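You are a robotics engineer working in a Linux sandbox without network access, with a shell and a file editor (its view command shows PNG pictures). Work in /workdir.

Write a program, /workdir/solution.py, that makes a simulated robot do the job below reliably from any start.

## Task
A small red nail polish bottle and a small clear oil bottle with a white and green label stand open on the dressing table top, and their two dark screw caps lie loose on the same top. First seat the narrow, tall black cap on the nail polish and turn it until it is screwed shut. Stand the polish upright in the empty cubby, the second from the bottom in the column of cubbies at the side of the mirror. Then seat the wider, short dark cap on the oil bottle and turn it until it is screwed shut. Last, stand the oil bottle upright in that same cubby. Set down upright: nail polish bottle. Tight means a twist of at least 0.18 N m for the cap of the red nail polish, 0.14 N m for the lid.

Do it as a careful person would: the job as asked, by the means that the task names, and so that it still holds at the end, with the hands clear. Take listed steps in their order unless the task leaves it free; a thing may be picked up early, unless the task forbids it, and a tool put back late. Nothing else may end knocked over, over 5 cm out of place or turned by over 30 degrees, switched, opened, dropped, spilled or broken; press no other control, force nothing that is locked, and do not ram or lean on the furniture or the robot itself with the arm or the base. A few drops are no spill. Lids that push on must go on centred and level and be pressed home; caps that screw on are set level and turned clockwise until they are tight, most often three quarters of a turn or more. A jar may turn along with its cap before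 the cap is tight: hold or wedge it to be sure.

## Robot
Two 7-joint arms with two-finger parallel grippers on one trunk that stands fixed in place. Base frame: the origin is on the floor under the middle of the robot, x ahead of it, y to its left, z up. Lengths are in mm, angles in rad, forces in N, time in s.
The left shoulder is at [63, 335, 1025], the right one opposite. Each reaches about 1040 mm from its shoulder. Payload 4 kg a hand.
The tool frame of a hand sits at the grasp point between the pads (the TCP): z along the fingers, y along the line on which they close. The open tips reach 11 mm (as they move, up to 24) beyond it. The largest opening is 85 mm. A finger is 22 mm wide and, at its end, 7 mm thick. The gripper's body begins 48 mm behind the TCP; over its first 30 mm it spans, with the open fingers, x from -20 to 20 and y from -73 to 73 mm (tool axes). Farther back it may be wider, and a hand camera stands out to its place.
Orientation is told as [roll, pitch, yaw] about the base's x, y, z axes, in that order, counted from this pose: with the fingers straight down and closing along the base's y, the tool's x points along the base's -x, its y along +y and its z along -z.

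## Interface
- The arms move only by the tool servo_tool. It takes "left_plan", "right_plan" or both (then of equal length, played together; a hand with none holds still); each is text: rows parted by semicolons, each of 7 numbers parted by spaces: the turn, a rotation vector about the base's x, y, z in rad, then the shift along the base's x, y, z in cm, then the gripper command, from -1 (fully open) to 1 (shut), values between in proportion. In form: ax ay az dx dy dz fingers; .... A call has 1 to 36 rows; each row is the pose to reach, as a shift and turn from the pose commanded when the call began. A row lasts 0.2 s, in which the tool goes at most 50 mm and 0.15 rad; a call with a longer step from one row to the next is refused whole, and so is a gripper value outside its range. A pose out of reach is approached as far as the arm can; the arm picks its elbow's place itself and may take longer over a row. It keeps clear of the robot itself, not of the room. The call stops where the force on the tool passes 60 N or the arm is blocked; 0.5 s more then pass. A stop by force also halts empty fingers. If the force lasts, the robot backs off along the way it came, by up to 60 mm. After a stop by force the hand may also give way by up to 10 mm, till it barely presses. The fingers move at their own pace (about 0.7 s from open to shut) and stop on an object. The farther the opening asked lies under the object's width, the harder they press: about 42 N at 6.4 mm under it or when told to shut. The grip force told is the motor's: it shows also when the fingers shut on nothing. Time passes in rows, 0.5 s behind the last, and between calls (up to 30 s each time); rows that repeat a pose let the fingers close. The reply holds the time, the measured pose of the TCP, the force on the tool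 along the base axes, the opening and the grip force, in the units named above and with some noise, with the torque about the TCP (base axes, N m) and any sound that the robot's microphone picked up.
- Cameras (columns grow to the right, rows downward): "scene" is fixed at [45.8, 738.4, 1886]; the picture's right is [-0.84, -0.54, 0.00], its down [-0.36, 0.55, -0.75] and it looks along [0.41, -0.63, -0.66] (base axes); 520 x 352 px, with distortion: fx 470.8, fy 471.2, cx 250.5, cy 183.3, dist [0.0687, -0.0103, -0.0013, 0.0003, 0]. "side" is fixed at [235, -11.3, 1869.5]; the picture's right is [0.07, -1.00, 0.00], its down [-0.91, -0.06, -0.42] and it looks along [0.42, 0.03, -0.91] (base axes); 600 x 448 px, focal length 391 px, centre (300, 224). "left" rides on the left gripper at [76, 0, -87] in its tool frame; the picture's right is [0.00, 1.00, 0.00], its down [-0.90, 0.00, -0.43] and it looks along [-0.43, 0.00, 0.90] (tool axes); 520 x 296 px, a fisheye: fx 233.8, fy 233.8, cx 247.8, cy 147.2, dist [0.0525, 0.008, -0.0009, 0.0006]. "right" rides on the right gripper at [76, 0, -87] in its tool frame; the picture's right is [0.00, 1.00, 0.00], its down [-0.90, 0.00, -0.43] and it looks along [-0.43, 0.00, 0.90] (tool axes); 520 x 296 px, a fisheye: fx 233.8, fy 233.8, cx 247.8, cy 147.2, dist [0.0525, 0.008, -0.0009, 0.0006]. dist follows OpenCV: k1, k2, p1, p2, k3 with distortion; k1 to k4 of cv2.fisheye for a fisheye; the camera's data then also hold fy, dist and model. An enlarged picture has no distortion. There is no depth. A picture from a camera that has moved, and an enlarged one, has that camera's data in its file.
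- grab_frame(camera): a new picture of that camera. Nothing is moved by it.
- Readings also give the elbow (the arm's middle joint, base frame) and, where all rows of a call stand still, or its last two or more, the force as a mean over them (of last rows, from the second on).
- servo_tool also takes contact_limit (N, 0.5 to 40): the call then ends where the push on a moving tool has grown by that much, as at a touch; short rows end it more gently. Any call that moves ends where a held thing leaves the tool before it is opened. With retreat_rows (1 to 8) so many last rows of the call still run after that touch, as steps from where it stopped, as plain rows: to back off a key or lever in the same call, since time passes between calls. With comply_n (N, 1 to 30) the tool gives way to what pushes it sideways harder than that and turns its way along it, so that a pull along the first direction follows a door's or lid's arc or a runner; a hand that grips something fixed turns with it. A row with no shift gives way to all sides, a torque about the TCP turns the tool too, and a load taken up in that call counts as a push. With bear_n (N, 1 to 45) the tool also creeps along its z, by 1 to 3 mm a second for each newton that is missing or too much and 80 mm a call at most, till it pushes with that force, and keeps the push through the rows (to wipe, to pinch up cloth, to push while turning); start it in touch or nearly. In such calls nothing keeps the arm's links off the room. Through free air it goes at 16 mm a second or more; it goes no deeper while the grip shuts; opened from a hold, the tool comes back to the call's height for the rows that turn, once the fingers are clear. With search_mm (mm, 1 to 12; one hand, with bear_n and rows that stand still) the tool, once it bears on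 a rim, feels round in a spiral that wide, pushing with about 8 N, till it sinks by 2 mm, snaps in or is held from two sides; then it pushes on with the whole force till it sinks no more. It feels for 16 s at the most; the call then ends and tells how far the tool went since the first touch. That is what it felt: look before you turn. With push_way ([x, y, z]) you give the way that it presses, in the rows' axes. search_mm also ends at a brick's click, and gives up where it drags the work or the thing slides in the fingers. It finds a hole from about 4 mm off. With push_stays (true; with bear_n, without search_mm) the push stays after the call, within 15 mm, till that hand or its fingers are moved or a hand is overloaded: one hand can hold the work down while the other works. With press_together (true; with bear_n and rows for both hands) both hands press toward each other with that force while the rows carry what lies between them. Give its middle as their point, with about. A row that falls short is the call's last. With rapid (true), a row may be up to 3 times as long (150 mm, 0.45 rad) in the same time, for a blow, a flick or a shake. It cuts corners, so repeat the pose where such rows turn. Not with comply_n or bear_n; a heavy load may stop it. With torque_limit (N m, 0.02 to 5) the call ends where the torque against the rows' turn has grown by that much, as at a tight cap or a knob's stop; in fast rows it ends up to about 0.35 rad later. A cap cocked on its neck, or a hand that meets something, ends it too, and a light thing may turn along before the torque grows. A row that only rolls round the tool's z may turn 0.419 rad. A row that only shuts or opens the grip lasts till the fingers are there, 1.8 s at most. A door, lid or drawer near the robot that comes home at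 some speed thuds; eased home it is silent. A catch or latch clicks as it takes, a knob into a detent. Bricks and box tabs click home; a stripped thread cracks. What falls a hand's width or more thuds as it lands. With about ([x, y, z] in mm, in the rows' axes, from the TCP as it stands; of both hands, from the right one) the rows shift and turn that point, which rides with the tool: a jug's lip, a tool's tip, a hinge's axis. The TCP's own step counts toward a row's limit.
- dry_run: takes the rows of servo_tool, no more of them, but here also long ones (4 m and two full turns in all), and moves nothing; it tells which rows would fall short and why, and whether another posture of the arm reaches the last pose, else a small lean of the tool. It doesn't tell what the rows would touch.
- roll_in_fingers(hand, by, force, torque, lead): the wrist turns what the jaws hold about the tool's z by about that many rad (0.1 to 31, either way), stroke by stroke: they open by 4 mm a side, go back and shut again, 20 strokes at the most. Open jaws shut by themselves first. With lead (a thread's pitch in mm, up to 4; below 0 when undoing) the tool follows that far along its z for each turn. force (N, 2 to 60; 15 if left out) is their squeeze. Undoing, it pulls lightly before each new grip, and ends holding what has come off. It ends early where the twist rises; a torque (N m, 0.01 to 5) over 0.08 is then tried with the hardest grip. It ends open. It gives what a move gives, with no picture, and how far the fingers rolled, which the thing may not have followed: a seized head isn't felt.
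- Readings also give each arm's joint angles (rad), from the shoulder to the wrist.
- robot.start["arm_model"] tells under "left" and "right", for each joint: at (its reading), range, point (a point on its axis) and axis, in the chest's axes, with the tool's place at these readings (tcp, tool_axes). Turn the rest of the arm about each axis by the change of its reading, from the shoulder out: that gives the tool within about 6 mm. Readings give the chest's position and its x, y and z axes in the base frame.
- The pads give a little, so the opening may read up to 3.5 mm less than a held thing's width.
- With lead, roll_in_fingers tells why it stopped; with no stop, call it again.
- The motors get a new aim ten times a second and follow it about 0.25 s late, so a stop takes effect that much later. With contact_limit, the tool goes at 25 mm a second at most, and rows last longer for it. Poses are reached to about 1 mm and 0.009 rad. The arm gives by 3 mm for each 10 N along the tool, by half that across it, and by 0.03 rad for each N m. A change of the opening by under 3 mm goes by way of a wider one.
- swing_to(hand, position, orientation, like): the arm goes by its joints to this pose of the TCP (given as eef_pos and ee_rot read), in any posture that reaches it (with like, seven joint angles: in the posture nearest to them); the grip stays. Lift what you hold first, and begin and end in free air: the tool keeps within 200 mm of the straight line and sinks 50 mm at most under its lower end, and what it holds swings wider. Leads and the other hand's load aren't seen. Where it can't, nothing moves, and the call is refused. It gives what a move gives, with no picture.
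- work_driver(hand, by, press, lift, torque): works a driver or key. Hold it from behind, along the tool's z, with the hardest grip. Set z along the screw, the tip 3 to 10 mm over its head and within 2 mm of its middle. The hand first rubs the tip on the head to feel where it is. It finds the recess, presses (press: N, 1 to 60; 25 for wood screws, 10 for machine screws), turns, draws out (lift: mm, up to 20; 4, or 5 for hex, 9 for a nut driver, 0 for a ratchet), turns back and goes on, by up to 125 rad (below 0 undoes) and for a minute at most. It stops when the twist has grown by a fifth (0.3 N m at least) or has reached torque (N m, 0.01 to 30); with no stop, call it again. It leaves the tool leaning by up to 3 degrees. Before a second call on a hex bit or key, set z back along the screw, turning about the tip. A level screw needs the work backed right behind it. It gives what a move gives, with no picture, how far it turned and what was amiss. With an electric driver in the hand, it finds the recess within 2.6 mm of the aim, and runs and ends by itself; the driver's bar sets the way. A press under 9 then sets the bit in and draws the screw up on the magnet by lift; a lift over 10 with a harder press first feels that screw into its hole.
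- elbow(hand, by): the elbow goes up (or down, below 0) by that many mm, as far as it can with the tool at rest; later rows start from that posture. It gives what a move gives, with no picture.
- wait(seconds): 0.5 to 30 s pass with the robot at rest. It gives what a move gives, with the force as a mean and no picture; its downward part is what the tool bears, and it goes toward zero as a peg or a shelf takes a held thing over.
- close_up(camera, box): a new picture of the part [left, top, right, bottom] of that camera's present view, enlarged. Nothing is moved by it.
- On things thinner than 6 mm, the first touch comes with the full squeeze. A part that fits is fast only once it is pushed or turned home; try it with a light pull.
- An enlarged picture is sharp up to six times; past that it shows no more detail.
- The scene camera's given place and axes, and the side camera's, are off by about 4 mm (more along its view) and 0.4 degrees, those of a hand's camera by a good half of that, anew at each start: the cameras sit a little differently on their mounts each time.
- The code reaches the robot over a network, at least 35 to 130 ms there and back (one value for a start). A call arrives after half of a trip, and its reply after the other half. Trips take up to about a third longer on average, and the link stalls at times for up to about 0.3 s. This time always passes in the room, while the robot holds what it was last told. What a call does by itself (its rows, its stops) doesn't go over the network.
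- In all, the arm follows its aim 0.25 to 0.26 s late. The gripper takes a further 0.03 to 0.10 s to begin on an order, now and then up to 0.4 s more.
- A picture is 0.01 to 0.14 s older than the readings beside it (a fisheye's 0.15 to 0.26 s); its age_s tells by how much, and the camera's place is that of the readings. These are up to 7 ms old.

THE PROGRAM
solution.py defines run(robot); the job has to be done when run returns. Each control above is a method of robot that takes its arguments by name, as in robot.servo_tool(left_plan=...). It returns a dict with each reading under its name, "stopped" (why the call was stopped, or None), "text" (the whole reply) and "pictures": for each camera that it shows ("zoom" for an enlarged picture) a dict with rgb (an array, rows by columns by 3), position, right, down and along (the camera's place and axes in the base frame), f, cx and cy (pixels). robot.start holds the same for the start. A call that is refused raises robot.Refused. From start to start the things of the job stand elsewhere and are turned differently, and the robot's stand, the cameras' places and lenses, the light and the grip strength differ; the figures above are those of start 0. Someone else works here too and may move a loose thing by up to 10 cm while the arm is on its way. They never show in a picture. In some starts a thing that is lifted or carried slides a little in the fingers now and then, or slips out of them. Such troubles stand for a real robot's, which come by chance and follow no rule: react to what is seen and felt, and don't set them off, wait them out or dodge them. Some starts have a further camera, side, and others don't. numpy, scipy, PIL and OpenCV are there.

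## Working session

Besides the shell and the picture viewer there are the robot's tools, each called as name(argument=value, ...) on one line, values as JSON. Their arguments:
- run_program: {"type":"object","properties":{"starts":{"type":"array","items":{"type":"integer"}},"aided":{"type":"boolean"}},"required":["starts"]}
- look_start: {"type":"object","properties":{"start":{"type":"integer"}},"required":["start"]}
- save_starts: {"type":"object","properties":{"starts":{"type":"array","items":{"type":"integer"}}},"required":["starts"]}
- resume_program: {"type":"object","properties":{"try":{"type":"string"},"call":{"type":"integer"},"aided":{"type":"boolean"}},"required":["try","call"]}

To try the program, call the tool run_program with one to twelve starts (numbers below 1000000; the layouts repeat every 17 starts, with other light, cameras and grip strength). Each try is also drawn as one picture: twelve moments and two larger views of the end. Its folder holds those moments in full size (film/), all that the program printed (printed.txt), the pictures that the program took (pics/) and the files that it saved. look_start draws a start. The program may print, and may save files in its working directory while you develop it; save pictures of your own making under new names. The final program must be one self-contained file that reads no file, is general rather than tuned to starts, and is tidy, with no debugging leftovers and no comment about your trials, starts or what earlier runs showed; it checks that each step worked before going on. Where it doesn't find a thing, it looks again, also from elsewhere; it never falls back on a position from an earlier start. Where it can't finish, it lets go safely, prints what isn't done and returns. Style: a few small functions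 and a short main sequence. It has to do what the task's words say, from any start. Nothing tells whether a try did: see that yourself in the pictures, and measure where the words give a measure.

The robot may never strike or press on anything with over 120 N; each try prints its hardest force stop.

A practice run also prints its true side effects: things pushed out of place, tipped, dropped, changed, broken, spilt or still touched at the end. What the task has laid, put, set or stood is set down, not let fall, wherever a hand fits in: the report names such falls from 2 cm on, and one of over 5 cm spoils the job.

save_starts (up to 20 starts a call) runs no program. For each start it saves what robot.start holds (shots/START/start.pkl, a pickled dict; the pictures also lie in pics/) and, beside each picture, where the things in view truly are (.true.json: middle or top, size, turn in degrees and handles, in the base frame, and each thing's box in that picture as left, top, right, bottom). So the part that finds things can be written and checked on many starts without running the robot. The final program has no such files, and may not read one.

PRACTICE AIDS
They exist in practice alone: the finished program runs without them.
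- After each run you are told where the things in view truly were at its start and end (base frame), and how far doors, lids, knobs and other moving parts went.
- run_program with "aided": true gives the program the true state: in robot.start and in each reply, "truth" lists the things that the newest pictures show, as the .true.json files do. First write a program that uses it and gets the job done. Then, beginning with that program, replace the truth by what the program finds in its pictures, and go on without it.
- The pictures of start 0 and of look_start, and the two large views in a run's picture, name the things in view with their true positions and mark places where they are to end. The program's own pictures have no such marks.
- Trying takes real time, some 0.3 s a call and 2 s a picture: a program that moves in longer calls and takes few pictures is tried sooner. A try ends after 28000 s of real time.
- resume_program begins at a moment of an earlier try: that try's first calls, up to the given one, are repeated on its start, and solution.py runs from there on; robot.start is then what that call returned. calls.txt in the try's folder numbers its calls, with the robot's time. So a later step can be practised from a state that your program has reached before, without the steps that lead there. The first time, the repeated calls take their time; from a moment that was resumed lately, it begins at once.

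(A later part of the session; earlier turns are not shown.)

```bash
cd /workdir && cat src/e_work.py; cat dev/debug.py
```

```text
# ---------------------------------------------------------------- looking

def find_dresser(rig):
    """Set the dresser's frame from the pictures; the hands turn and look again if it is not clear."""
    pics = [rig.reading["pictures"][name] for name in ("left", "right", "scene")]
    for turn in (0.7, -1.4, 0.0):
        fit, pose = fit_dresser(pics, rough_dresser_pose(pics))
        if fit > 0.27:
            rig.overview = [dict(pic) for pic in pics]
            rig.reframe(pose, rig.overview)
            return
        for arm in rig.arms:
            arm.slide(UP * 30, UP * turn)
            pics.append(arm.picture())
    raise Failed("the dresser was not found")


def look(arm, thing, reach, fitter=fit_thing):
    """Find the thing in a close-up of the place where it was, and tell how far off that place it is."""
    arm.rig.call("wait", seconds=0.5)  # a picture is older than its readings, so the hand must be at rest
    pic = arm.close_up(thing.foot + thing.middle, reach + thing.height / 2 + 15)
    fit, seen = fitter(pic, thing, reach)
    DEBUG.look(arm, thing, pic, fit, seen, fitter)
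    if fit < thing.least_fit:
        raise Failed(f"the {thing.name} is not where it was expected")
    shift = seen.foot - thing.foot
    thing.foot, thing.axis, thing.capped = seen.foot, seen.axis, seen.capped
    return shift


def view_table(arm, earlier):
    """Close-ups of the whole top from a new viewpoint."""
    make_way(arm)
    travel(arm, viewpoint(arm, table_grid(140).reshape(-1, 3)[:12], earlier))
    return [arm.close_up(np.array([(FRONT + HUTCH) / 2, y, TOP + 15]), 200)
            for y in np.linspace(RIGHT + 130, LEFT - 160, 3)]


def confirm(arm, thing, views, grid):
    """Look closely at the likeliest places for the thing; its foot stays None if it is at none."""
    may_lie = thing.lost_at is not None or len(views) > 2
    guises = thing.guises(20) if may_lie else [thing.at(None)]
    fits = np.max([np.mean([grid_fits(pics, guise, grid) for pics in views], axis=0) - 0.03 * guise.lies
                   for guise in guises if guise.capped == thing.capped], axis=0)
    if thing.lost_at is not None:
        fits -= np.linalg.norm((grid - thing.lost_at)[..., :2], axis=2) / 2500
    fits[KDTree(loose_points(arm.rig, thing.name)).query(grid + UP * 10)[0] < 8] = -1
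    for axis in [thing.axis] * 3:
        thing.foot, thing.axis = grid.reshape(-1, 3)[fits.argmax()], axis
        DEBUG.say('likely', thing.name, thing.foot, fits.max())
        with contextlib.suppress(Failed):
            look(arm, thing, 18, recognise)
            if may_lie or thing.upright:
                return
        fits[np.linalg.norm(grid - thing.foot, axis=2) < 25] = -1
    thing.foot, thing.axis = None, UP


def survey(rig):
    """Find the things on the table and what else lies there, from as many viewpoints as it takes."""
    everything = rig.bottles + [bottle.cap for bottle in rig.bottles]
    for thing in everything:
        thing.foot = thing.foot if thing.shelved else None
    views = []
    for arm in rig.arms * 3:
        views.append(view_table(arm, [pics[0]["position"] for pics in views] or NOTHING))
        if len(views) == 2:
            pics = sum(views, rig.overview)
            rig.reframe(fit_dresser(pics, np.zeros(3), (5.0, 2.0, 1.0))[1], pics)
        for thing in everything:
            if len(views) > 1 and thing.foot is None and thing in rig.things:
                confirm(arm, thing, views, table_grid(3.0))
        missing = [thing.name for thing in rig.things if thing.foot is None]
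        if not missing:
            rig.clutter = find_clutter(sum(views, []), [thing for thing in rig.things if not thing.shelved])
            return
    raise Failed(f"the {missing[0]} was not found")


def search_cubby(rig, bottle):
    """Look for the bottle in the cubby, from where a hand would reach for a thing in front of it."""
    bottle.foot, front = None, bottle.at(np.array([HUTCH - 20, 0, SHELF]))
    for _, grip in itertools.islice(grips(rig.arms, front, [25], wanted=lambda grip: abs(grip.heading) < 40), 4):
        approach(grip)
        views = [[grip.arm.close_up(np.array([0, 0, SHELF + 40]), 130)]]
        confirm(grip.arm, bottle, views, level_grid((HUTCH, WALL - 20), (-HALF_CUBBY, HALF_CUBBY), SHELF, 3.0))
        if bottle.shelved:
            return


# ---------------------------------------------------------------- handling

def make_way(arm):
    """Park the other arm; this one goes first if it stands in its way."""
    try:
        travel(arm.rig.other(arm), PARKED)
    except Failed:
        travel(arm, PARKED)
        travel(arm.rig.other(arm), PARKED)


def approach(grip):
    """Bring the open hand to where a grip begins."""
    arm = grip.arm
    if arm.rig.other(arm).grip is None:
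        make_way(arm)
    arm.fingers(grip.opening)
    travel(arm, grip.postures[0])


def measure(grip, thing):
    """Measure where the thing is, from where a grip begins."""
    arm, first = grip.arm, grip.arm.axes
    look(arm, thing, 16)
    if grip.dip == 90:  # a second look with the hand turned cancels the camera's own offset
        arm.move(*grip.poses[1])
        offset = np.linalg.solve((arm.axes - first)[:2, :2], look(arm, thing, 8)[:2])
        DEBUG.say('offset', offset)
        if np.linalg.norm(offset) > 7:
            raise Failed(f"the {thing.name} has moved")
        thing.foot = thing.foot - np.append(arm.axes[:2, :2] @ offset, 0)


def grasp(grip):
    """Take the thing with full force, after a last look at it."""
    arm, thing = grip.arm, grip.thing
    approach(grip)
    measure(grip, thing)
    grip.aim()
    arm.grip = grip
    arm.move(*grip.poses[-2])
    if np.linalg.norm(look(arm, thing, 10)) > 7:
        raise Failed(f"the {thing.name} has moved")
    if grip.dip != 90:
        grip.aim()
    arm.move(grip.point, grip.axes, step=10, contact_limit=6)
    arm.fingers(0)
    check_grip(arm)
    thing.foot = centred(arm, grip.foot)


def centred(arm, foot):
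    """The foot of a held thing, moved to midway between the fingers."""
    return foot - arm.axes[:, 1] * ((foot - arm.point) @ arm.axes[:, 1]) * [1, 1, 0]


def holds_something(arm):
    return arm.opening == 0 and arm.read("gripper_width") > 4


def check_grip(arm):
    if not -6 < arm.read("gripper_width") - arm.grip.thing.width < 2.5:
        raise Failed(f"the {arm.name} hand does not hold the {arm.grip.thing.name}")


def follow(arm, way):
    """Carry the held thing through the poses, noting the way back."""
    for point, axes in way:
        arm.trail.append((arm.point, arm.axes))
        arm.move(point, axes)
        check_grip(arm)


def touch_down(arm, height, beyond=7):
    """Lower the held thing until it bears on something, which is expected at this height of the tool."""
    while arm.point[2] > height - beyond and holds_something(arm):
        before = arm.point[2]
        stopped = arm.slide(-UP * min(24, before - height + beyond + 1), step=0.7, contact_limit=2)
        DEBUG.say('touch', stopped, arm.point[2] - height, arm.read('gripper_width'))
        if stopped and holds_something(arm) and (arm.point[2] < height + 2 or before - arm.point[2] < 1.5):
            return
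    raise Failed(f"the {arm.grip.thing.name} was not set down")


def release(arm):
    """Open the hand and draw it back the way such a grip comes in."""
    grip, arm.grip, arm.trail = arm.grip, None, []
    arm.fingers(grip.opening)
    for point in way_out(arm.point, arm.axes, grip.thing):
        arm.slide(point - arm.point, step=15)


def put_back(arm):
    """Set what the hand still carries down where it came from; it may hang lower than it did."""
    (point, _), *way = arm.trail
    for pose in way[::-1]:
        arm.move(*pose, contact_limit=5)
    touch_down(arm, point[2])


def let_go(rig):
    """Put back what is still carried, and free both hands, the upper one first."""
    for arm in sorted((arm for arm in rig.arms if arm.grip), key=lambda arm: -arm.grip.dip):
        if arm.trail:
            with contextlib.suppress(Failed):
                if holds_something(arm):
                    put_back(arm)
            arm.grip.thing.lost_at = arm.point
        release(arm)


def carry(plan):
    """Set a thing down as planned, and see that it rests there as it should."""
    if not plan:
        raise Failed("no way was found to bring the things to where they are needed")
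    take, way, put = plan
    thing = take.thing
    DEBUG.say('carry', thing.name, take, put)
    grasp(take)
    follow(take.arm, carry_way(take, put.point, put.axes)[1] or way)
    touch_down(take.arm, put.point[2])
    thing.foot, thing.axis, thing.lost_at = put.foot, put.thing.axis, put.foot
    release(take.arm)
    look(take.arm, thing, 24, recognise)
    if put.thing.upright and not thing.upright:
        raise Failed(f"the {thing.name} has fallen over")
    thing.lost_at = None if thing.upright else thing.foot


# ---------------------------------------------------------------- screwing a cap on

def arrange(rig, bottle):
    """Bring bottle and cap to where one hand can hold the bottle and the other can fetch and turn the cap."""
    for _ in range(5):
        work, first = best(work_plans(rig, bottle))[1] or (None, None)
        if work:
            return work
        carry(first)
    raise Failed(f"the {bottle.name} and its cap could not be brought within reach")


def seat(take, way, mouth):
    """Fetch the cap, lower it on the neck and feel round till it has sunk over it; mouth() is the neck's top."""
    arm, axes = take.arm, way[-1][1]
    grasp(take)
    reach = axes @ arm.axes.T @ (take.thing.foot - arm.point)
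    DEBUG.say('in hand', reach)
    follow(arm, carry_way(take, mouth() - reach, axes, arm.rig.other(arm).read("joint angles"))[1] or way)
    rim = (mouth() - reach)[2]
    for radius in (2.5, 3.5, 5.0):
        arm.move(np.append((mouth() - reach)[:2], rim + 9), step=10)
        touch_down(arm, rim, beyond=17)
        rim = max(rim, arm.point[2])
        if arm.point[2] > rim - 3.2:
            arm.play([(np.zeros(3), np.zeros(3))] * 3, bear_n=3, search_mm=radius)
            check_grip(arm)
        DEBUG.say('seat', radius, arm.point - mouth() + reach, rim - (mouth() - reach)[2], arm.rig.reading['stopped'])
        if arm.point[2] < rim - 3.2:
            arm.trail = []
            return
    raise Failed("the cap did not sink over the neck")


def felt_twist(arm):
    """The clockwise twist that the hand puts on the cap, as a mean over some readings."""
    return np.mean([arm.rig.call("wait", seconds=0.5)[f"{arm.name}_wrist_torque"][2] for _ in range(6)])


def regrip(turn, mouth):
    """Open a little, turn back to the start of a stroke, and take the cap again."""
    arm, arm.grip = turn.arm, turn
    arm.fingers(turn.thing.width + 10)
    arm.move(np.append(mouth()[:2], turn.point[2] + 1), turn.poses[0][1])
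    arm.fingers(0)
    check_grip(arm)


def run_down(turn, mouth):
    """Turn the seated cap clockwise, stroke by stroke, till it begins to bite."""
    arm = turn.arm
    for _ in range(8):
        regrip(turn, mouth)
        stopped = arm.slide(np.zeros(3), -UP * np.radians(STROKE), bear_n=3, torque_limit=0.08)
        DEBUG.say('stroke', stopped, (arm.point - mouth())[:2], arm.point[2] - turn.point[2], arm.read('wrist_torque'), arm.read('gripper_width'))
        if stopped:
            return


def tighten(turn, mouth, twist):
    """Turn the cap on in small steps till it takes well over the twist."""
    arm, holder, felt = turn.arm, turn.arm.rig.other(turn.arm), [0.0]
    width = holder.read("gripper_width")
    for step in range(30):
        if step % 10 == 0:
            regrip(turn, mouth)
        arm.slide(np.zeros(3), -UP * np.clip(1.6 * twist - felt[-1], 0.06, 0.15))
        felt.append(felt_twist(arm))
        DEBUG.say('twist', felt[-1], arm.read('ft_force'), holder.read('gripper_width'), arm.read('grasp_force'))
        if felt[-1] > 1.4 * twist or sum(value > 1.2 * twist for value in felt) > 2:
            return
        if holder.read("gripper_width") < width - 2:
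            break
    if sum(value > 1.1 * twist for value in felt) < 2:
        raise Failed(f"the {turn.thing.name} took only {max(felt):.2f} N m")


def screw_shut(rig, bottle):
    """One hand holds the bottle; the other seats the cap, unless it is on already, and turns it."""
    hold, turn, fetch = arrange(rig, bottle)
    DEBUG.say('plan', hold, turn, fetch and fetch[0])
    grasp(hold)
    turn.foot = bottle.foot + UP * bottle.seat
    approach(turn)
    measure(turn, bottle)
    DEBUG.say('in holder', (bottle.foot - hold.arm.point) @ hold.arm.axes)
    mouth = hold.arm.rider(centred(hold.arm, bottle.foot) + UP * bottle.height)
    if fetch:
        seat(*fetch, mouth)
        bottle.capped, mouth = True, hold.arm.rider(turn.arm.point)
    run_down(turn, mouth)
    tighten(turn, mouth, bottle.twist)
    bottle.tight = True
    let_go(rig)


def shelve(rig, bottle):
    """Stand the bottle in the cubby: the first one to a side, the second as far from it as is easy."""
    taken = [thing.foot[1] for thing in rig.things if thing.shelved]
    sides = np.sign(taken[0]) * np.array([-25, -15, -35, -45]) if taken else (45, 35, -45, -35)
    places = [bottle.at(np.array([HUTCH + depth, y, SHELF])) for depth in (52, 42, 32) for y in sides]
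    if not bottle.shelved:
        carry(plan_carry(rig, bottle, places))


def check_shelved(rig, bottle):
    """See that the bottle still stands in the cubby; one that was found elsewhere is put back first."""
    shelve(rig, bottle)
    bottle.lost_at = bottle.foot
    search_cubby(rig, bottle)
    if not (bottle.shelved and bottle.upright):
        raise Failed(f"the {bottle.name} does not stand in the cubby")
    bottle.lost_at = None


# ---------------------------------------------------------------- the job

def take_stock(rig):
    """Look afresh, first in the cubby for what was lost there, and stand up what has fallen over."""
    for thing in rig.things:
        if thing.lost_at is not None and thing.lost_at[2] >= SHELF:
            search_cubby(rig, thing)
    survey(rig)
    for thing in rig.things:
        for _ in range(4):
            if not thing.upright:
                carry(plan_standing_up(rig, thing))
        thing.lost_at = None


def attempt(rig, step, bottle):
    """Do a step; if it goes wrong, let go, take stock and try again."""
    for rig.failures in range(8):
        try:
            if rig.failures or bottle.foot is None:
                take_stock(rig)
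            return step(rig, bottle)
        except Failed as why:
            print(f"Trying again: {why}.")
            DEBUG.failed(rig)
            let_go(rig)
    raise Failed("it failed again and again")


def run(robot):
    polish, oil = make_bottles()
    rig = Rig(robot, [polish, oil])
    steps = {"screw the nail polish shut": (screw_shut, polish),
             "stand the nail polish in the cubby": (shelve, polish),
             "screw the oil bottle shut": (screw_shut, oil),
             "stand the oil bottle in the cubby": (shelve, oil),
             "see the nail polish stand beside it": (check_shelved, polish)}
    try:
        find_dresser(rig)
        for name in list(steps):
            attempt(rig, *steps[name])
            DEBUG.say('done', name)
            del steps[name]
    except Failed as why:
        print(f"Not done: {'; '.join(steps)} ({why}).")
    with contextlib.suppress(Failed):
        for arm in rig.arms:
            make_way(arm)
    DEBUG.end(rig)


class DEBUG:
    import time, pickle
    rig = None; t0 = time.time(); n = 0; log = open('log.txt', 'w', buffering=1); looks = []; step = 0
    full = open('full.txt', 'w', buffering=1)
    NAMES = {'nail polish': 'nail polish bottle', 'tall cap': 'cap of the red nail polish', 'oil bottle': 'oil dropper bottle', 'short cap': 'lid'}
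    @staticmethod
    def f(v):
        if isinstance(v, Grip): return f'<{v.arm.name} {v.foot.round()[:2]} h{v.heading:.0f} d{v.dip} b{v.bend}>'
        if isinstance(v, np.ndarray): return str(np.round(v, 2).tolist())
        if isinstance(v, float): return '%.3f' % v
        return str(v)[:260]
    @staticmethod
    def say(*a):
        print('#%d %.0fs r%.0f' % (DEBUG.n, DEBUG.rig.reading['time_s'], DEBUG.time.time() - DEBUG.t0), *map(DEBUG.f, a), file=DEBUG.log)
    @staticmethod
    def look(arm, thing, pic, fit, seen, fitter=None):
        T = [(arm.rig.from_base(t['centre']), t.get('tilt')) for t in arm.rig.reading.get('truth', []) if t['name'] == DEBUG.NAMES[thing.name] and t['centre'][2] < 1250]
        k = len(DEBUG.looks); DEBUG.looks.append(k); foot = seen.foot
        DEBUG.say('look%d' % k, arm.name, thing.name, fit, foot, 'moved', (foot - thing.foot)[:2], *(('err', (foot - T[0][0])[:2], T[0][0][2], T[0][1]) if T else ()), *(('axis', seen.axis) if not seen.upright else ()), 'capped' * seen.capped, 'REC' * (fitter is recognise))
        DEBUG.pickle.dump((pic, DEBUG.flat(thing), DEBUG.flat(seen), fit, T), open('look%02d.pkl' % k, 'wb'))
    @staticmethod
    def failed(rig):
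        import sys, traceback
        e = sys.exc_info(); DEBUG.say('FAILED', e[1], [f.name for f in traceback.extract_tb(e[2])][1:])
    @staticmethod
    def end(rig):
        DEBUG.say('end')
    @staticmethod
    def flat(t):
        return dict(name=t.name, foot=t.foot, axis=t.axis, capped=t.capped, tight=t.tight, lost_at=t.lost_at)
    @staticmethod
    def checkpoint(rig):
        DEBUG.pickle.dump(dict(step=DEBUG.step, things=[DEBUG.flat(t) for b in rig.bottles for t in (b, b.cap)], start=DEBUG.start,
                               rig={k: getattr(rig, k) for k in ('axes', 'origin', 'clutter', 'overview', 'failures')}, openings=[a.opening for a in rig.arms],
                               reading={k: v for k, v in rig.reading.items() if k != 'pictures'}), open('ck%03d.pkl' % DEBUG.n, 'wb'))


_call = Rig.call
def _logged(self, control, **k):
    DEBUG.rig = self
    try:
        r = _call(self, control, **k)
    except Failed as e:
        DEBUG.say('   refused:', e, k.get('hand'), *(a.read('joint angles') for a in self.arms), np.array(k.get('like', 0))); raise
    DEBUG.n += 1
    short = {a: (v.split(';')[-1] + ' x%d' % len(v.split(';')) if isinstance(v, str) and ';' in v else np.round(v, 2).tolist() if isinstance(v, list) else v) for a, v in k.items()}
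    print('#%d' % DEBUG.n, control, short, '\n   ', r['text'].replace('\n', ' | ')[:1500], file=DEBUG.full)
    if r.get('stopped') and control in ('servo_tool', 'swing_to') and not {'contact_limit', 'bear_n'} & set(k): DEBUG.say('   stopped:', r['stopped'])
    if control == 'swing_to':
        a = self.arms[k['hand'] == 'right']; d = abs(a.read('joint angles') - k['like']).max()
        if d > 0.3: DEBUG.say('   swing off', a.name, a.read('joint angles'), np.array(k['like']))
    return r
Rig.call = _logged
_init = Rig.__init__
def _i(self, robot, things):
    DEBUG.start = dict(robot.start); DEBUG.rig = self; _init(self, robot, things)
Rig.__init__ = _i
_attempt, _take_stock = attempt, take_stock
def attempt(rig, *a):
    DEBUG.checkpoint(rig); _attempt(rig, *a); DEBUG.step += 1
def take_stock(rig, *a):
    DEBUG.checkpoint(rig); _take_stock(rig, *a)
```

```bash
cd /workdir && sed -n '/DROP/,$p' runs/025_start139/log.txt | cut -c1-220 | head -70; ls runs/025_start139 | grep ck
```

```text
#291 538s r755 DROP nail polish [-236.72, 78.18, 224.0]
#293 540s r757 FAILED the right hand does not hold the nail polish ['shelve', 'carry', 'follow', 'check_grip']
#310 575s r824 likely nail polish [-229.0, 148.0, 750.0] 0.546
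#312 602s r846 look25 right nail polish 0.598 [-228.6, 145.8, 750.0] moved [0.4, -2.2] err [-3.83, 8.12] 762.000 96 axis [-0.1, 0.99, 0.0] capped REC
#312 602s r848 likely oil bottle [-274.0, 91.0, 750.0] 0.607
#314 607s r856 look26 right oil bottle 0.687 [-275.3, 89.3, 750.0] moved [-1.3, -1.7] err [-3.47, -0.67] 790.000 0  REC
#314 607s r859 likely short cap [-289.0, 1.0, 750.0] 0.692
#316 613s r868 look27 right short cap 0.712 [-291.1, 1.2, 750.0] moved [-2.1, 0.2]  REC
#316 613s r886 FAILED no way was found to bring the things to where they are needed ['take_stock', 'take_stock', 'carry']
#328 642s r959 likely nail polish [-229.0, 148.0, 750.0] 0.440
#330 672s r1003 look28 right nail polish 0.594 [-227.2, 145.3, 750.0] moved [1.8, -2.7] err [-3.39, 6.73] 762.000 96 axis [-0.1, 0.99, 0.0] capped REC
#330 672s r1004 likely oil bottle [-274.0, 91.0, 750.0] 0.504
#332 677s r1015 look29 right oil bottle 0.663 [-273.0, 87.8, 750.0] moved [1.0, -3.2] err [-2.34, -2.86] 790.000 0  REC
#332 677s r1017 likely short cap [-289.0, 1.0, 750.0] 0.629
#334 683s r1027 look30 right short cap 0.708 [-288.5, 0.5, 750.0] moved [0.5, -0.5] err [-1.95, -1.13] 759.000 0  REC
#334 683s r1036 FAILED no way was found to bring the things to where they are needed ['take_stock', 'take_stock', 'carry']
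#347 716s r1116 likely nail polish [-229.0, 148.0, 750.0] 0.596
#349 743s r1144 look31 right nail polish 0.639 [-229.7, 150.8, 750.0] moved [-0.7, 2.8] err [-4.0, 14.42] 762.000 96 axis [-0.1, 0.99, 0.0] capped REC
#349 743s r1146 likely oil bottle [-274.0, 91.0, 750.0] 0.517
#351 748s r1155 look32 right oil bottle 0.715 [-276.0, 93.0, 750.0] moved [-2.0, 2.0] err [-3.32, 4.4] 790.000 0  REC
#351 748s r1157 likely short cap [-289.0, 1.0, 750.0] 0.652
#353 754s r1167 look33 right short cap 0.676 [-290.7, 3.8, 750.0] moved [-1.7, 2.8] err [-1.88, 4.19] 759.000 0  REC
#353 754s r1184 FAILED no way was found to bring the things to where they are needed ['take_stock', 'take_stock', 'carry']
#365 794s r1283 likely nail polish [-229.0, 145.0, 750.0] 0.535
#367 824s r1321 look34 right nail polish 0.604 [-230.2, 148.3, 750.0] moved [-1.2, 3.3] err [-5.98, 12.26] 762.000 96 axis [-0.1, 0.99, 0.0] capped REC
#367 824s r1324 likely oil bottle [-274.0, 88.0, 750.0] 0.538
#369 830s r1334 look35 right oil bottle 0.698 [-276.0, 91.5, 750.0] moved [-2.0, 3.5] err [-4.74, 3.17] 790.000 0  REC
#369 830s r1336 likely short cap [-292.0, 1.0, 750.0] 0.650
#371 836s r1345 look36 right short cap 0.678 [-291.5, 2.4, 750.0] moved [0.5, 1.4] err [-3.97, 3.04] 759.000 0  REC
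#371 836s r1356 FAILED no way was found to bring the things to where they are needed ['take_stock', 'take_stock', 'carry']
#385 870s r1437 likely nail polish [-229.0, 148.0, 750.0] 0.553
#387 896s r1465 look37 right nail polish 0.569 [-226.7, 143.2, 750.0] moved [2.3, -4.8] err [-0.14, 3.73] 762.000 96 axis [-0.1, 0.99, 0.0] capped REC
#387 896s r1467 likely oil bottle [-274.0, 91.0, 750.0] 0.594
#389 900s r1475 look38 right oil bottle 0.633 [-272.3, 86.3, 750.0] moved [1.7, -4.7] err [1.33, -5.47] 790.000 0  REC
#389 900s r1477 likely short cap [-289.0, 1.0, 750.0] 0.642
#391 906s r1485 look39 right short cap 0.671 [-288.1, -0.7, 750.0] moved [0.9, -1.7] err [1.82, -3.51] 759.000 0  REC
#391 906s r1503 FAILED no way was found to bring the things to where they are needed ['take_stock', 'take_stock', 'carry']
#403 940s r1618 likely nail polish [-229.0, 145.0, 750.0] 0.588
#405 967s r1637 look40 right nail polish 0.630 [-230.9, 146.1, 750.0] moved [-1.9, 1.1] err [-5.27, 8.44] 762.000 96 axis [-0.1, 0.99, 0.0] capped REC
#405 967s r1640 likely oil bottle [-277.0, 91.0, 750.0] 0.584
#407 972s r1646 look41 right oil bottle 0.644 [-277.6, 90.0, 750.0] moved [-0.6, -1.0] err [-4.83, -0.04] 790.000 0  REC
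#407 972s r1648 likely short cap [-292.0, 1.0, 750.0] 0.705
#409 977s r1654 look42 right short cap 0.721 [-292.2, 1.2, 750.0] moved [-0.2, 0.2] err [-3.01, 0.1] 759.000 0  REC
#409 977s r1666 FAILED no way was found to bring the things to where they are needed ['take_stock', 'take_stock', 'carry']
#422 1007s r1741 likely nail polish [-229.0, 145.0, 750.0] 0.580
#424 1035s r1764 look43 right nail polish 0.597 [-229.4, 146.0, 750.0] moved [-0.4, 1.0] err [-4.02, 10.12] 762.000 96 axis [-0.1, 0.99, 0.0] capped REC
#424 1035s r1765 likely oil bottle [-274.0, 88.0, 750.0] 0.551
#426 1040s r1771 look44 right oil bottle 0.673 [-275.3, 87.8, 750.0] moved [-1.3, -0.2] err [-2.91, -0.32] 790.000 0  REC
#426 1040s r1774 likely short cap [-289.0, 1.0, 750.0] 0.641
#428 1045s r1782 look45 right short cap 0.705 [-290.3, -0.3, 750.0] moved [-1.3, -1.3] err [-1.73, 0.56] 759.000 0  REC
#428 1045s r1793 FAILED no way was found to bring the things to where they are needed ['take_stock', 'take_stock', 'carry']
#429 1062s r1806 end
ck000.pkl
ck038.pkl
ck276.pkl
ck296.pkl
ck316.pkl
ck334.pkl
ck353.pkl
ck371.pkl
ck391.pkl
ck409.pkl
```

```bash
cd /workdir && sed -n '/DROP oil/,$p' runs/025_start140/log.txt | cut -c1-220 | head -40; ls runs/025_start140 | grep ck; echo; cut -c1-200 runs/025_start146/log.txt | head -120
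```

```text
#402 728s r1251 DROP oil bottle [-163.97, -39.95, 213.7]
#404 731s r1255 FAILED the right hand does not hold the oil bottle ['shelve', 'carry', 'follow', 'check_grip']
#422 769s r1344 likely oil bottle [-166.0, 49.0, 750.0] 0.355
#424 799s r1377 look31 right oil bottle 0.528 [-160.4, 48.3, 750.0] moved [5.6, -0.7] err [2.36, 4.99] 766.000 96 axis [-0.05, 1.0, 0.0] capped REC
#424 799s r1377 FAILED no way was found to bring the things to where they are needed ['take_stock', 'take_stock', 'carry']
#434 819s r1459 likely oil bottle [-166.0, 49.0, 750.0] 0.272
#436 851s r1497 look32 right oil bottle 0.508 [-161.3, 50.5, 750.0] moved [4.7, 1.5] err [1.96, 6.43] 766.000 96 axis [-0.05, 1.0, 0.0] capped REC
#436 851s r1497 FAILED no way was found to bring the things to where they are needed ['take_stock', 'take_stock', 'carry']
#448 876s r1597 likely oil bottle [-166.0, 49.0, 750.0] 0.273
#450 905s r1621 look33 right oil bottle 0.487 [-162.5, 48.8, 750.0] moved [3.5, -0.2] err [1.34, 6.33] 766.000 96 axis [-0.05, 1.0, 0.0] capped REC
#450 905s r1621 FAILED no way was found to bring the things to where they are needed ['take_stock', 'take_stock', 'carry']
#462 928s r1677 likely oil bottle [-166.0, 49.0, 750.0] 0.293
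#464 958s r1696 look34 right oil bottle 0.476 [-161.3, 50.6, 750.0] moved [4.7, 1.6] err [1.99, 4.95] 766.000 96 axis [-0.05, 1.0, 0.0] capped REC
#464 958s r1696 FAILED no way was found to bring the things to where they are needed ['take_stock', 'take_stock', 'carry']
#474 982s r1757 likely oil bottle [-157.0, 46.0, 750.0] 0.301
#476 1013s r1782 look35 right oil bottle 0.515 [-161.3, 49.9, 750.0] moved [-4.3, 3.9] err [2.92, 4.45] 766.000 96 axis [-0.05, 1.0, 0.0] capped REC
#476 1013s r1782 FAILED no way was found to bring the things to where they are needed ['take_stock', 'take_stock', 'carry']
#487 1044s r1846 likely oil bottle [-157.0, 43.0, 750.0] 0.293
#489 1074s r1868 look36 right oil bottle 0.514 [-161.3, 50.7, 750.0] moved [-4.3, 7.7] err [-0.71, 7.6] 766.000 96 axis [-0.0, 1.0, 0.0] capped REC
#489 1074s r1868 FAILED no way was found to bring the things to where they are needed ['take_stock', 'take_stock', 'carry']
#502 1105s r1922 likely oil bottle [-163.0, 49.0, 750.0] 0.330
#504 1134s r1942 look37 right oil bottle 0.515 [-159.8, 48.7, 750.0] moved [3.2, -0.3] err [2.79, 5.17] 766.000 96 axis [-0.05, 1.0, 0.0] capped REC
#504 1134s r1943 FAILED no way was found to bring the things to where they are needed ['take_stock', 'take_stock', 'carry']
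#505 1141s r1949 end
ck000.pkl
ck132.pkl
ck153.pkl
ck192.pkl
ck378.pkl
ck407.pkl
ck424.pkl
ck436.pkl
ck450.pkl
ck464.pkl
ck476.pkl
ck489.pkl

#14 30s r54 likely nail polish [-175.0, 313.0, 750.0] 0.796
#16 35s r62 look0 right nail polish 0.865 [-176.0, 313.6, 750.0] moved [-1.0, 0.6] err [-1.73, 0.49] 769.000 0  REC
#16 35s r65 likely oil bottle [-343.0, -53.0, 750.0] 0.525
#18 40s r75 look1 right oil bottle 0.607 [-346.2, -55.4, 750.0] moved [-3.2, -2.4] err [-0.1, 0.0] 790.000 0  REC
#18 40s r77 likely tall cap [-298.0, 241.0, 750.0] 0.690
#20 45s r86 look2 right tall cap 0.848 [-299.3, 241.3, 750.0] moved [-1.3, 0.3]  REC
#20 45s r89 likely short cap [-289.0, 4.0, 750.0] 0.700
#22 50s r105 look3 right short cap 0.754 [-290.7, 1.6, 750.0] moved [-1.7, -2.4] err [-0.2, -0.56] 759.000 0  REC
#22 50s r170 carry nail polish <left [-176.  314.] h15 d25 b-1> <left [-319.  142.] h-15 d25 b-1>
#30 90s r217 look4 left nail polish 0.873 [-170.0, 314.8, 750.0] moved [6.0, 1.2] err [4.27, 1.69] 769.000 0  
#33 93s r221 look5 left nail polish 0.045 [-172.4, 324.4, 750.0] moved [-2.4, 9.6] err [40.68, 0.39] 769.000 0  
#33 93s r221 FAILED the nail polish is not where it was expected ['screw_shut', 'arrange', 'carry', 'grasp', 'look']
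#49 117s r257 likely nail polish [-211.0, 328.0, 750.0] 0.818
#51 122s r264 look6 right nail polish 0.858 [-213.4, 326.3, 750.0] moved [-2.4, -1.7] err [-2.1, 0.12] 769.000 0  REC
#51 122s r265 likely oil bottle [-340.0, -50.0, 750.0] 0.423
#53 126s r274 look7 right oil bottle 0.573 [-342.4, -52.8, 750.0] moved [-2.4, -2.8] err [-0.5, -0.13] 790.000 0  REC
#53 126s r275 likely tall cap [-295.0, 247.0, 750.0] 0.721
#55 132s r282 look8 right tall cap 0.826 [-297.4, 243.9, 750.0] moved [-2.4, -3.1]  REC
#55 132s r284 likely short cap [-286.0, 7.0, 750.0] 0.629
#57 136s r290 look9 right short cap 0.697 [-287.3, 5.0, 750.0] moved [-1.3, -2.0] err [-0.63, -0.25] 759.000 0  REC
#57 136s r322 carry nail polish <left [-213.  326.] h15 d25 b-1> <left [-319.  142.] h0 d25 b-1>
#65 174s r354 look10 left nail polish 0.811 [-207.0, 329.1, 750.0] moved [6.4, 2.8] err [4.3, 2.92] 769.000 0  
#68 177s r356 look11 left nail polish 0.839 [-207.8, 328.7, 750.0] moved [-0.8, -0.4] err [3.5, 2.52] 769.000 0  
#72 183s r362    stopped: stopped in row 4 (left hand): the held thing left the tool; the commanded pose is now the measured one
#72 183s r362 FAILED the left hand was stopped: stopped in row 4 (left hand): the held thing left the tool; the commanded pose is now the measured one ['screw_shut', 'arrange', 'carry', 'follow', 'fol
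#87 206s r411 likely nail polish [-229.0, 298.0, 750.0] 0.722
#89 229s r430 look12 right nail polish 0.739 [-231.4, 293.7, 750.0] moved [-2.4, -4.3] err [-1.69, -6.03] 762.000 96 axis [-0.36, -0.93, 0.0]  REC
#89 229s r431 likely oil bottle [-343.0, -53.0, 750.0] 0.500
#91 234s r438 look13 right oil bottle 0.612 [-342.4, -56.6, 750.0] moved [0.6, -3.6] err [0.2, -2.21] 790.000 0  REC
#91 234s r439 likely tall cap [-298.0, 241.0, 750.0] 0.741
#93 240s r446 look14 right tall cap 0.827 [-297.8, 240.0, 750.0] moved [0.2, -1.0]  REC
#93 240s r448 likely short cap [-286.0, 4.0, 750.0] 0.635
#95 244s r455 look15 right short cap 0.748 [-287.7, 1.2, 750.0] moved [-1.7, -2.8] err [-0.33, -2.33] 759.000 0  REC
#95 244s r456 carry nail polish <left [-231.  294.] h-111 d115 b1> <left [-249.  317.] h-15 d25 b1>
#102 262s r472 look16 left nail polish 0.757 [-229.8, 296.1, 750.0] moved [1.6, 2.4] err [-0.09, -3.63] 762.000 96 axis [-0.41, -0.91, 0.0]  
#105 265s r477 look17 left nail polish 0.747 [-230.2, 296.1, 750.0] moved [-0.4, 0.0] err [-0.49, -3.63] 762.000 96 axis [-0.45, -0.89, 0.0]  
#108 271s r482 FAILED the left hand does not hold the nail polish ['take_stock', 'take_stock', 'carry', 'follow', 'follow', 'check_grip']
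#109 272s r483 touch True 29.400 0.1
#123 292s r540 likely nail polish [-241.0, 307.0, 750.0] 0.675
#125 318s r561 look18 right nail polish 0.818 [-240.1, 303.9, 750.0] moved [0.9, -3.1] err [-0.48, -5.82] 762.000 96 axis [-0.54, -0.84, 0.0]  REC
#125 318s r564 likely oil bottle [-343.0, -53.0, 750.0] 0.462
#127 324s r575 look19 right oil bottle 0.547 [-347.3, -55.0, 750.0] moved [-4.3, -2.0] err [-0.2, -0.17] 790.000 0  REC
#127 324s r579 likely tall cap [-298.0, 241.0, 750.0] 0.712
#129 329s r590 look20 right tall cap 0.832 [-299.3, 239.7, 750.0] moved [-1.3, -1.3]  REC
#129 329s r595 likely short cap [-289.0, 4.0, 750.0] 0.617
#131 334s r605 look21 right short cap 0.726 [-291.4, 2.3, 750.0] moved [-2.4, -1.7] err [-0.01, -0.32] 759.000 0  REC
#131 334s r606 carry nail polish <left [-240.  304.] h-123 d115 b1> <left [-284.  317.] h0 d25 b1>
#138 352s r622 look22 left nail polish 0.776 [-240.1, 305.9, 750.0] moved [0.0, 2.0] err [-0.48, -3.82] 762.000 96 axis [-0.63, -0.78, 0.0]  
#139 354s r623    off left [-2.06, 0.56, 0.03]
#142 356s r627 look23 left nail polish 0.750 [-240.9, 305.5, 750.0] moved [-0.8, -0.4] err [-1.28, -4.22] 762.000 96 axis [-0.63, -0.78, 0.0]  
#147 375s r647 touch False 11.768 25.5
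#148 378s r651 touch True 3.768 25.5
#149 380s r652 touch True 3.668 25.5
#154 385s r660 look24 left nail polish 0.822 [-274.8, 318.7, 750.0] moved [9.2, 1.7] err [5.05, 0.81] 769.000 0  REC
#154 385s r690 carry nail polish <left [-275.  319.] h45 d60 b1> <left [-319.  107.] h90 d60 b1>
#161 420s r709 look25 left nail polish 0.801 [-278.0, 319.9, 750.0] moved [-3.2, 1.2] err [1.85, 2.01] 769.000 0  
#164 422s r711 look26 left nail polish 0.801 [-278.8, 319.5, 750.0] moved [-0.8, -0.4] err [1.05, 1.61] 769.000 0  
#168 432s r720    stopped: stopped in row 9 (left hand): the held thing left the tool; the commanded pose is now the measured one
#168 432s r720 FAILED the left hand was stopped: stopped in row 9 (left hand): the held thing left the tool; the commanded pose is now the measured one ['screw_shut', 'arrange', 'carry', 'follow', 'fo
#183 455s r778 likely nail polish [-289.0, 7.0, 750.0] 0.208
#185 482s r799 look27 right nail polish 0.280 [-286.5, 5.7, 750.0] moved [2.5, -1.3] err [93.51, -718.9] 12.000 96  REC
#185 482s r799 likely nail polish [-343.0, -50.0, 750.0] 0.146
#187 486s r807 look28 right nail polish 0.334 [-325.9, -45.7, 750.0] moved [17.1, 4.3] err [54.11, -770.3] 12.000 96  REC
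#187 486s r807 likely nail polish [-295.0, 241.0, 750.0] 0.132
#189 489s r816 look29 right nail polish 0.314 [-287.7, 238.7, 750.0] moved [7.3, -2.3] err [92.31, -485.9] 12.000 96 axis [0.87, -0.5, 0.0]  REC
#189 489s r817 likely oil bottle [-343.0, -50.0, 750.0] 0.503
#191 494s r825 look30 right oil bottle 0.634 [-342.8, -50.9, 750.0] moved [0.2, -0.9] err [2.18, -1.04] 790.000 0  REC
#191 494s r826 likely tall cap [-298.0, 244.0, 750.0] 0.640
#193 499s r833 look31 right tall cap 0.832 [-297.1, 246.4, 750.0] moved [0.9, 2.4]  REC
#193 499s r835 likely short cap [-289.0, 7.0, 750.0] 0.689
#195 504s r842 look32 right short cap 0.687 [-288.4, 6.5, 750.0] moved [0.6, -0.5] err [1.14, -1.35] 759.000 0  REC
#202 518s r902 likely nail polish [-286.0, 7.0, 750.0] 0.198
#204 550s r936 look33 left nail polish 0.294 [-276.7, -2.5, 750.0] moved [9.3, -9.5] err [103.31, -727.1] 12.000 96 axis [0.87, -0.5, 0.0]  REC
#204 550s r936 likely nail polish [-343.0, -53.0, 750.0] 0.150
#206 553s r944 look34 left nail polish 0.361 [-347.7, -37.4, 750.0] moved [-4.7, 15.6] err [32.31, -762.0] 12.000 96 axis [-0.95, -0.31, 0.0]  REC
#206 553s r944 likely nail polish [-157.0, 370.0, 750.0] 0.114
#208 556s r952 look35 left nail polish 0.336 [-152.2, 372.6, 750.0] moved [4.8, 2.6] err [227.81, -352.0] 12.000 96 axis [-0.71, -0.71, 0.0]  REC
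#214 566s r1019 likely nail polish [-286.0, 4.0, 750.0] 0.206
#216 598s r1056 look36 right nail polish 0.279 [-283.9, 2.4, 750.0] moved [2.1, -1.6] err [96.11, -722.2] 12.000 96  REC
#216 598s r1056 likely nail polish [-346.0, -53.0, 750.0] 0.151
#218 601s r1064 look37 right nail polish 0.278 [-342.5, -50.1, 750.0] moved [3.5, 2.9] err [37.51, -774.7] 12.000 96  REC
#218 601s r1064 likely nail polish [-325.0, -74.0, 750.0] 0.113
#220 604s r1071 look38 right nail polish 0.250 [-342.9, -57.2, 750.0] moved [-17.9, 16.8] err [37.11, -781.8] 12.000 96 axis [0.71, -0.71, 0.0]  REC
#226 616s r1159 likely nail polish [-286.0, 4.0, 750.0] 0.200
#228 648s r1195 look39 left nail polish 0.258 [-285.9, 23.1, 750.0] moved [0.1, 19.1] err [94.11, -701.5] 12.000 96 axis [0.31, 0.95, 0.0]  REC
#228 648s r1195 likely nail polish [-343.0, -47.0, 750.0] 0.135
#230 652s r1204 look40 left nail polish 0.352 [-329.4, -60.3, 750.0] moved [13.6, -13.3] err [50.61, -784.9] 12.000 96 axis [-0.63, 0.78, 0.0]  REC
#230 652s r1204 likely nail polish [-322.0, -77.0, 750.0] 0.122
#232 655s r1211 look41 left nail polish 0.395 [-327.9, -77.5, 750.0] moved [-5.9, -0.5] err [52.11, -802.1] 12.000 96 axis [-0.98, -0.21, 0.0]  REC
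#238 668s r1332 likely nail polish [-286.0, 4.0, 750.0] 0.210
#240 699s r1365 look42 right nail polish 0.327 [-285.5, 8.4, 750.0] moved [0.5, 4.4] err [94.51, -716.2] 12.000 96 axis [-0.1, 0.99, 0.0]  REC
#240 699s r1365 likely nail polish [-343.0, -47.0, 750.0] 0.137
#242 703s r1371 look43 right nail polish 0.277 [-344.3, -51.3, 750.0] moved [-1.3, -4.3] err [35.71, -775.9] 12.000 96  REC
#242 703s r1371 likely nail polish [-322.0, -77.0, 750.0] 0.107
#244 706s r1378 look44 right nail polish 0.283 [-334.5, -73.0, 750.0] moved [-12.5, 4.0] err [45.51, -797.6] 12.000 96 axis [0.59, -0.81, 0.0]  REC
#244 706s r1378 FAILED the nail polish was not found ['take_stock', 'take_stock', 'survey']
#257 734s r1467 likely nail polish [-286.0, -2.0, 750.0] 0.217
#259 760s r1496 look45 right nail polish 0.303 [-283.5, -3.7, 750.0] moved [2.5, -1.7] err [95.55, -721.93] 12.000 96  REC
#259 760s r1496 likely nail polish [-292.0, 238.0, 750.0] 0.209
#261 764s r1502 look46 right nail polish 0.277 [-290.2, 232.6, 750.0] moved [1.8, -5.4] err [88.85, -485.63] 12.000 96 axis [0.54, -0.84, 0.0]  REC
#261 764s r1502 likely nail polish [-160.0, 364.0, 750.0] 0.180
#263 767s r1508 look47 right nail polish 0.372 [-162.1, 363.5, 750.0] moved [-2.1, -0.5] err [216.95, -354.73] 12.000 96 axis [-0.54, -0.84, 0.0]  REC
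#263 767s r1509 likely oil bottle [-343.0, -56.0, 750.0] 0.477
#265 771s r1517 look48 right oil bottle 0.486 [-345.1, -56.2, 750.0] moved [-2.1, -0.2] err [-0.95, 0.04] 790.000 0  REC
#265 771s r1518 likely tall cap [-298.0, 238.0, 750.0] 0.761
#267 776s r1526 look49 right tall cap 0.827 [-298.2, 239.3, 750.0] moved [-0.2, 1.3]  REC
#267 776s r1528 likely short cap [-289.0, 1.0, 750.0] 0.681
#269 781s r1535 look50 right short cap 0.696 [-289.2, 1.2, 750.0] moved [-0.2, 0.2]  REC
#275 794s r1631 likely nail polish [-286.0, 1.0, 750.0] 0.215
#277 826s r1649 look51 left nail polish 0.214 [-283.5, 0.4, 750.0] moved [2.5, -0.6] err [95.55, -717.83] 12.000 96  REC
#277 826s r1649 likely nail polish [-340.0, -56.0, 750.0] 0.151
#279 829s r1656 look52 left nail polish 0.330 [-323.3, -72.3, 750.0] moved [16.7, -16.3] err [55.75, -790.53] 12.000 96 axis [0.67, 0.74, 0.0]  REC
#279 829s r1656 likely nail polish [-325.0, -80.0, 750.0] 0.108
#281 832s r1663 look53 left nail polish 0.346 [-331.9, -79.2, 750.0] moved [-6.9, 0.8] err [47.15, -797.43] 12.000 96 axis [-0.97, -0.26, 0.0]  REC
#287 845s r1750 likely nail polish [-286.0, 1.0, 750.0] 0.215
#289 876s r1775 look54 right nail polish 0.322 [-282.0, -10.4, 750.0] moved [4.0, -11.4] err [97.05, -728.63] 12.000 96 axis [0.84, -0.54, 0.0]  REC
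#289 876s r1775 likely nail polish [-343.0, -56.0, 750.0] 0.151
#291 880s r1782 look55 right nail polish 0.354 [-347.7, -41.1, 750.0] moved [-4.7, 14.9] err [31.35, -759.33] 12.000 96 axis [-0.99, -0.16, 0.0]  REC
#291 880s r1782 likely nail polish [-286.0, 229.0, 750.0] 0.119
#293 883s r1787 look56 right nail polish 0.247 [-293.3, 238.6, 750.0] moved [-7.3, 9.6] err [85.75, -479.63] 12.000 96  REC
```

```bash
cd /workdir && cat dev/lk.py dev/t_plan.py dev/t_lie.py dev/t_rand.py dev/ed.py; cat dev/rep.py
```

```text
import sys,time,glob,pickle,os
exec(''.join(open(f).read() for f in sorted(glob.glob('/workdir/src/*.py'))))
def mk(d):
    if not isinstance(d,dict): return None
    b=make_bottles(); t={x.name:x for x in b+[x.cap for x in b]}[d['name']]
    return replace(t,**{k:d[k] for k in ('foot','axis','capped','tight') if k in d})
import sys,time,glob; sys.path.insert(0,'/workdir/dev')
from data import load
exec(''.join(open(f).read() for f in sorted(glob.glob('/workdir/src/*.py'))))
class Fake:
    Refused=RuntimeError
def clutter():
    B=[(-310,-195,410,435,22),(-200,-125,358,490,46),(-175,-125,535,662,46),(-82,-56,200,670,46),(-68,-56,-88,-10,34)]
    return np.array([(x,y,750+z) for a,b,c,d,h in B for x in np.arange(a,b+1,10) for y in np.arange(c,d+1,10) for z in range(10,h+1,12)],float)
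def gs(g): return f'{g.arm.name[0]}{g.foot.round().astype(int)[:2]}h{g.heading:.0f}d{g.dip}b{g.bend}'
def setup(s):
    d,T,R,o=load(s); f=Fake(); f.start=d
    p,o_=make_bottles(); things=[p,p.cap,o_,o_.cap]; rig=Rig(f,[p,o_]); rig.axes,rig.origin=R,o; rig.clutter=clutter()
    for t,n in ((things[0],'nail polish bottle'),(things[2],'oil dropper bottle')): t.foot=rig.from_base(T[n]['centre'])*[1,1,0]+UP*TOP
    things[1].foot=np.array([-299,241,TOP]); things[3].foot=np.array([-289,1,TOP])
    return rig,things
rng=np.random.default_rng(0); OUT=[]
def carry(plan):
    if not plan: raise Failed('no carry')
    a,w,b=plan; thing=a.thing; OUT.append(f'{thing.name[:4]} {gs(a)}>{gs(b)} lift{round(w[0][0][2]-a.point[2])} s{min(a.slack(),b.slack(),carry_way(a,b.point,b.axes)[0]):.1f}'); thing.axis=b.thing.axis; thing.foot=b.foot+rng.normal(size=3)*[2,2,0]
def whole(rig,things):
    ok=True
    for bottle,cap in (things[:2],things[2:]):
      t0=time.time(); OUT.clear()
      try:
        hold,turn,(take,w)=arrange(rig,bottle)
        OUT.append(f'HOLD {gs(hold)} s{hold.slack():.1f} off{turn.heading-hold.heading} s{best(turning_grips(hold))[0]:.1f} take h{take.heading} s{plan_fetch(hold,turn,cap)[0]:.1f} lift{round(w[0][0][2]-take.point[2])}')
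        bottle.capped=bottle.tight=True; shelve(rig,bottle)
      except Failed as e: OUT.append(f'FAILED {e}'); ok=False
      print('    ',' | '.join(OUT),'t%.0f'%(time.time()-t0),flush=True)
    return ok
if __name__=='__main__':
  for s in map(int,sys.argv[1:]):
    rig,things=setup(s); print('start',s); whole(rig,things)
import sys; sys.path.insert(0,'/workdir/dev')
from t_plan import *
R=np.random.default_rng(int(sys.argv[1])); bad=0
for i in range(int(sys.argv[2])):
    s=R.integers(17); rig,things=setup(s); k=R.integers(4); t=things[k]
    if k in (0,2): t.wear(things[k+1]); rig.things.remove(things[k+1])
    if k>1: rig.things.remove(things[0]); rig.things.remove(things[1])
    while True:
        t.foot=np.array([R.uniform(-345,-110),R.uniform(-90,330),TOP]); h=round(R.uniform(0,360)); t.axis=turn_z(h)[:,0]
        if cdist(t.foot+t.points,loose_points(rig,t.name)).min()>8: break
    t0=time.time(); OUT.clear(); head=f'{s} {t.name} {t.foot.round()[:2]} h{h}'
    try:
        for _ in range(3):
            if t.lies: carry(t,plan_standing_up(rig,t))
        print(head,len(OUT),t.lies,[o.split()[-1] for o in OUT],'t%.0f'%(time.time()-t0),flush=True)
    except Failed as e: print(head,'FAILED',len(list(grips(rig.arms,t))),'t%.0f'%(time.time()-t0),flush=True)
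import sys; sys.path.insert(0,'/workdir/dev')
from t_plan import *
R=np.random.default_rng(int(sys.argv[1]))
for i in range(int(sys.argv[2])):
    s=R.integers(17); rig,things=setup(s)
    for t in things:
        if t.cap is None and R.random()<0.6: continue
        while True:
            t.foot=np.array([R.uniform(-345,-85),R.uniform(-70,330),TOP]) if t.cap else t.foot+np.append(R.uniform(-70,70,2),0)
            if cdist(t.foot+t.points,loose_points(rig,t.name)).min()>25 and t.foot[0]>-350 and t.foot[1]>-95 and t.foot[0]<-80: break
            if t.cap is None: t.foot=np.array([-299,241 if 'tall' in t.name else 1,TOP])
    print('case',s,[t.foot[:2].round().tolist() for t in things],flush=True); whole(rig,things)
def rep(p,a,b):
    s=open(p).read(); assert s.count(a)==1,(p,a,s.count(a)); open(p,'w').write(s.replace(a,b))
def cut(p,a,b,new):
    s=open(p).read(); i=s.index(a); j=s.index(b,i) if b else len(s); open(p,'w').write(s[:i]+new+s[j:])
A,B1,B,C,D,W,G=['/workdir/'+f for f in ('src/a_head.py','src/b_vision.py','src/b_vision2.py','src/c_robot.py','src/d_plan.py','src/e_work.py','dev/debug.py')]
import sys,glob,re,os
for d in sorted(glob.glob(f'/workdir/runs/{sys.argv[1]}_start*'),key=lambda d:int(d.split('start')[-1])):
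    L=open(d+'/log.txt').read().splitlines(); s=int(d.split('start')[-1])
    fits={}
    for l in L:
        m=re.search(r'look\d+ \w+ (\w+ \w+) ([\d.-]+)',l)
        if m: fits.setdefault(m[1],[]).append(float(m[2]))
    tw=[float(L[i-1].split()[4]) for i,l in enumerate(L) if 'done screw' in l and 'twist' in L[i-1]]
    seats=[re.search(r'seat ([\d.]+) \[(.*?)\]',l) for l in L if ' seat ' in l]
    print(s,f'(L{s%17})',L[-1].split()[:3],'twist',tw,'minfit',[f'{min(v):.2f}' for k,v in sorted(fits.items())],'seat',[m[2] for m in seats],'carries',sum(' carry ' in l for l in L),'off',sum('   off' in l for l in L),'strokes',sum(' stroke ' in l for l in L))
    for l in L:
        if 'FAILED' in l or 'stopped:' in l or 'refused' in l: print('     ',l[:210])
```

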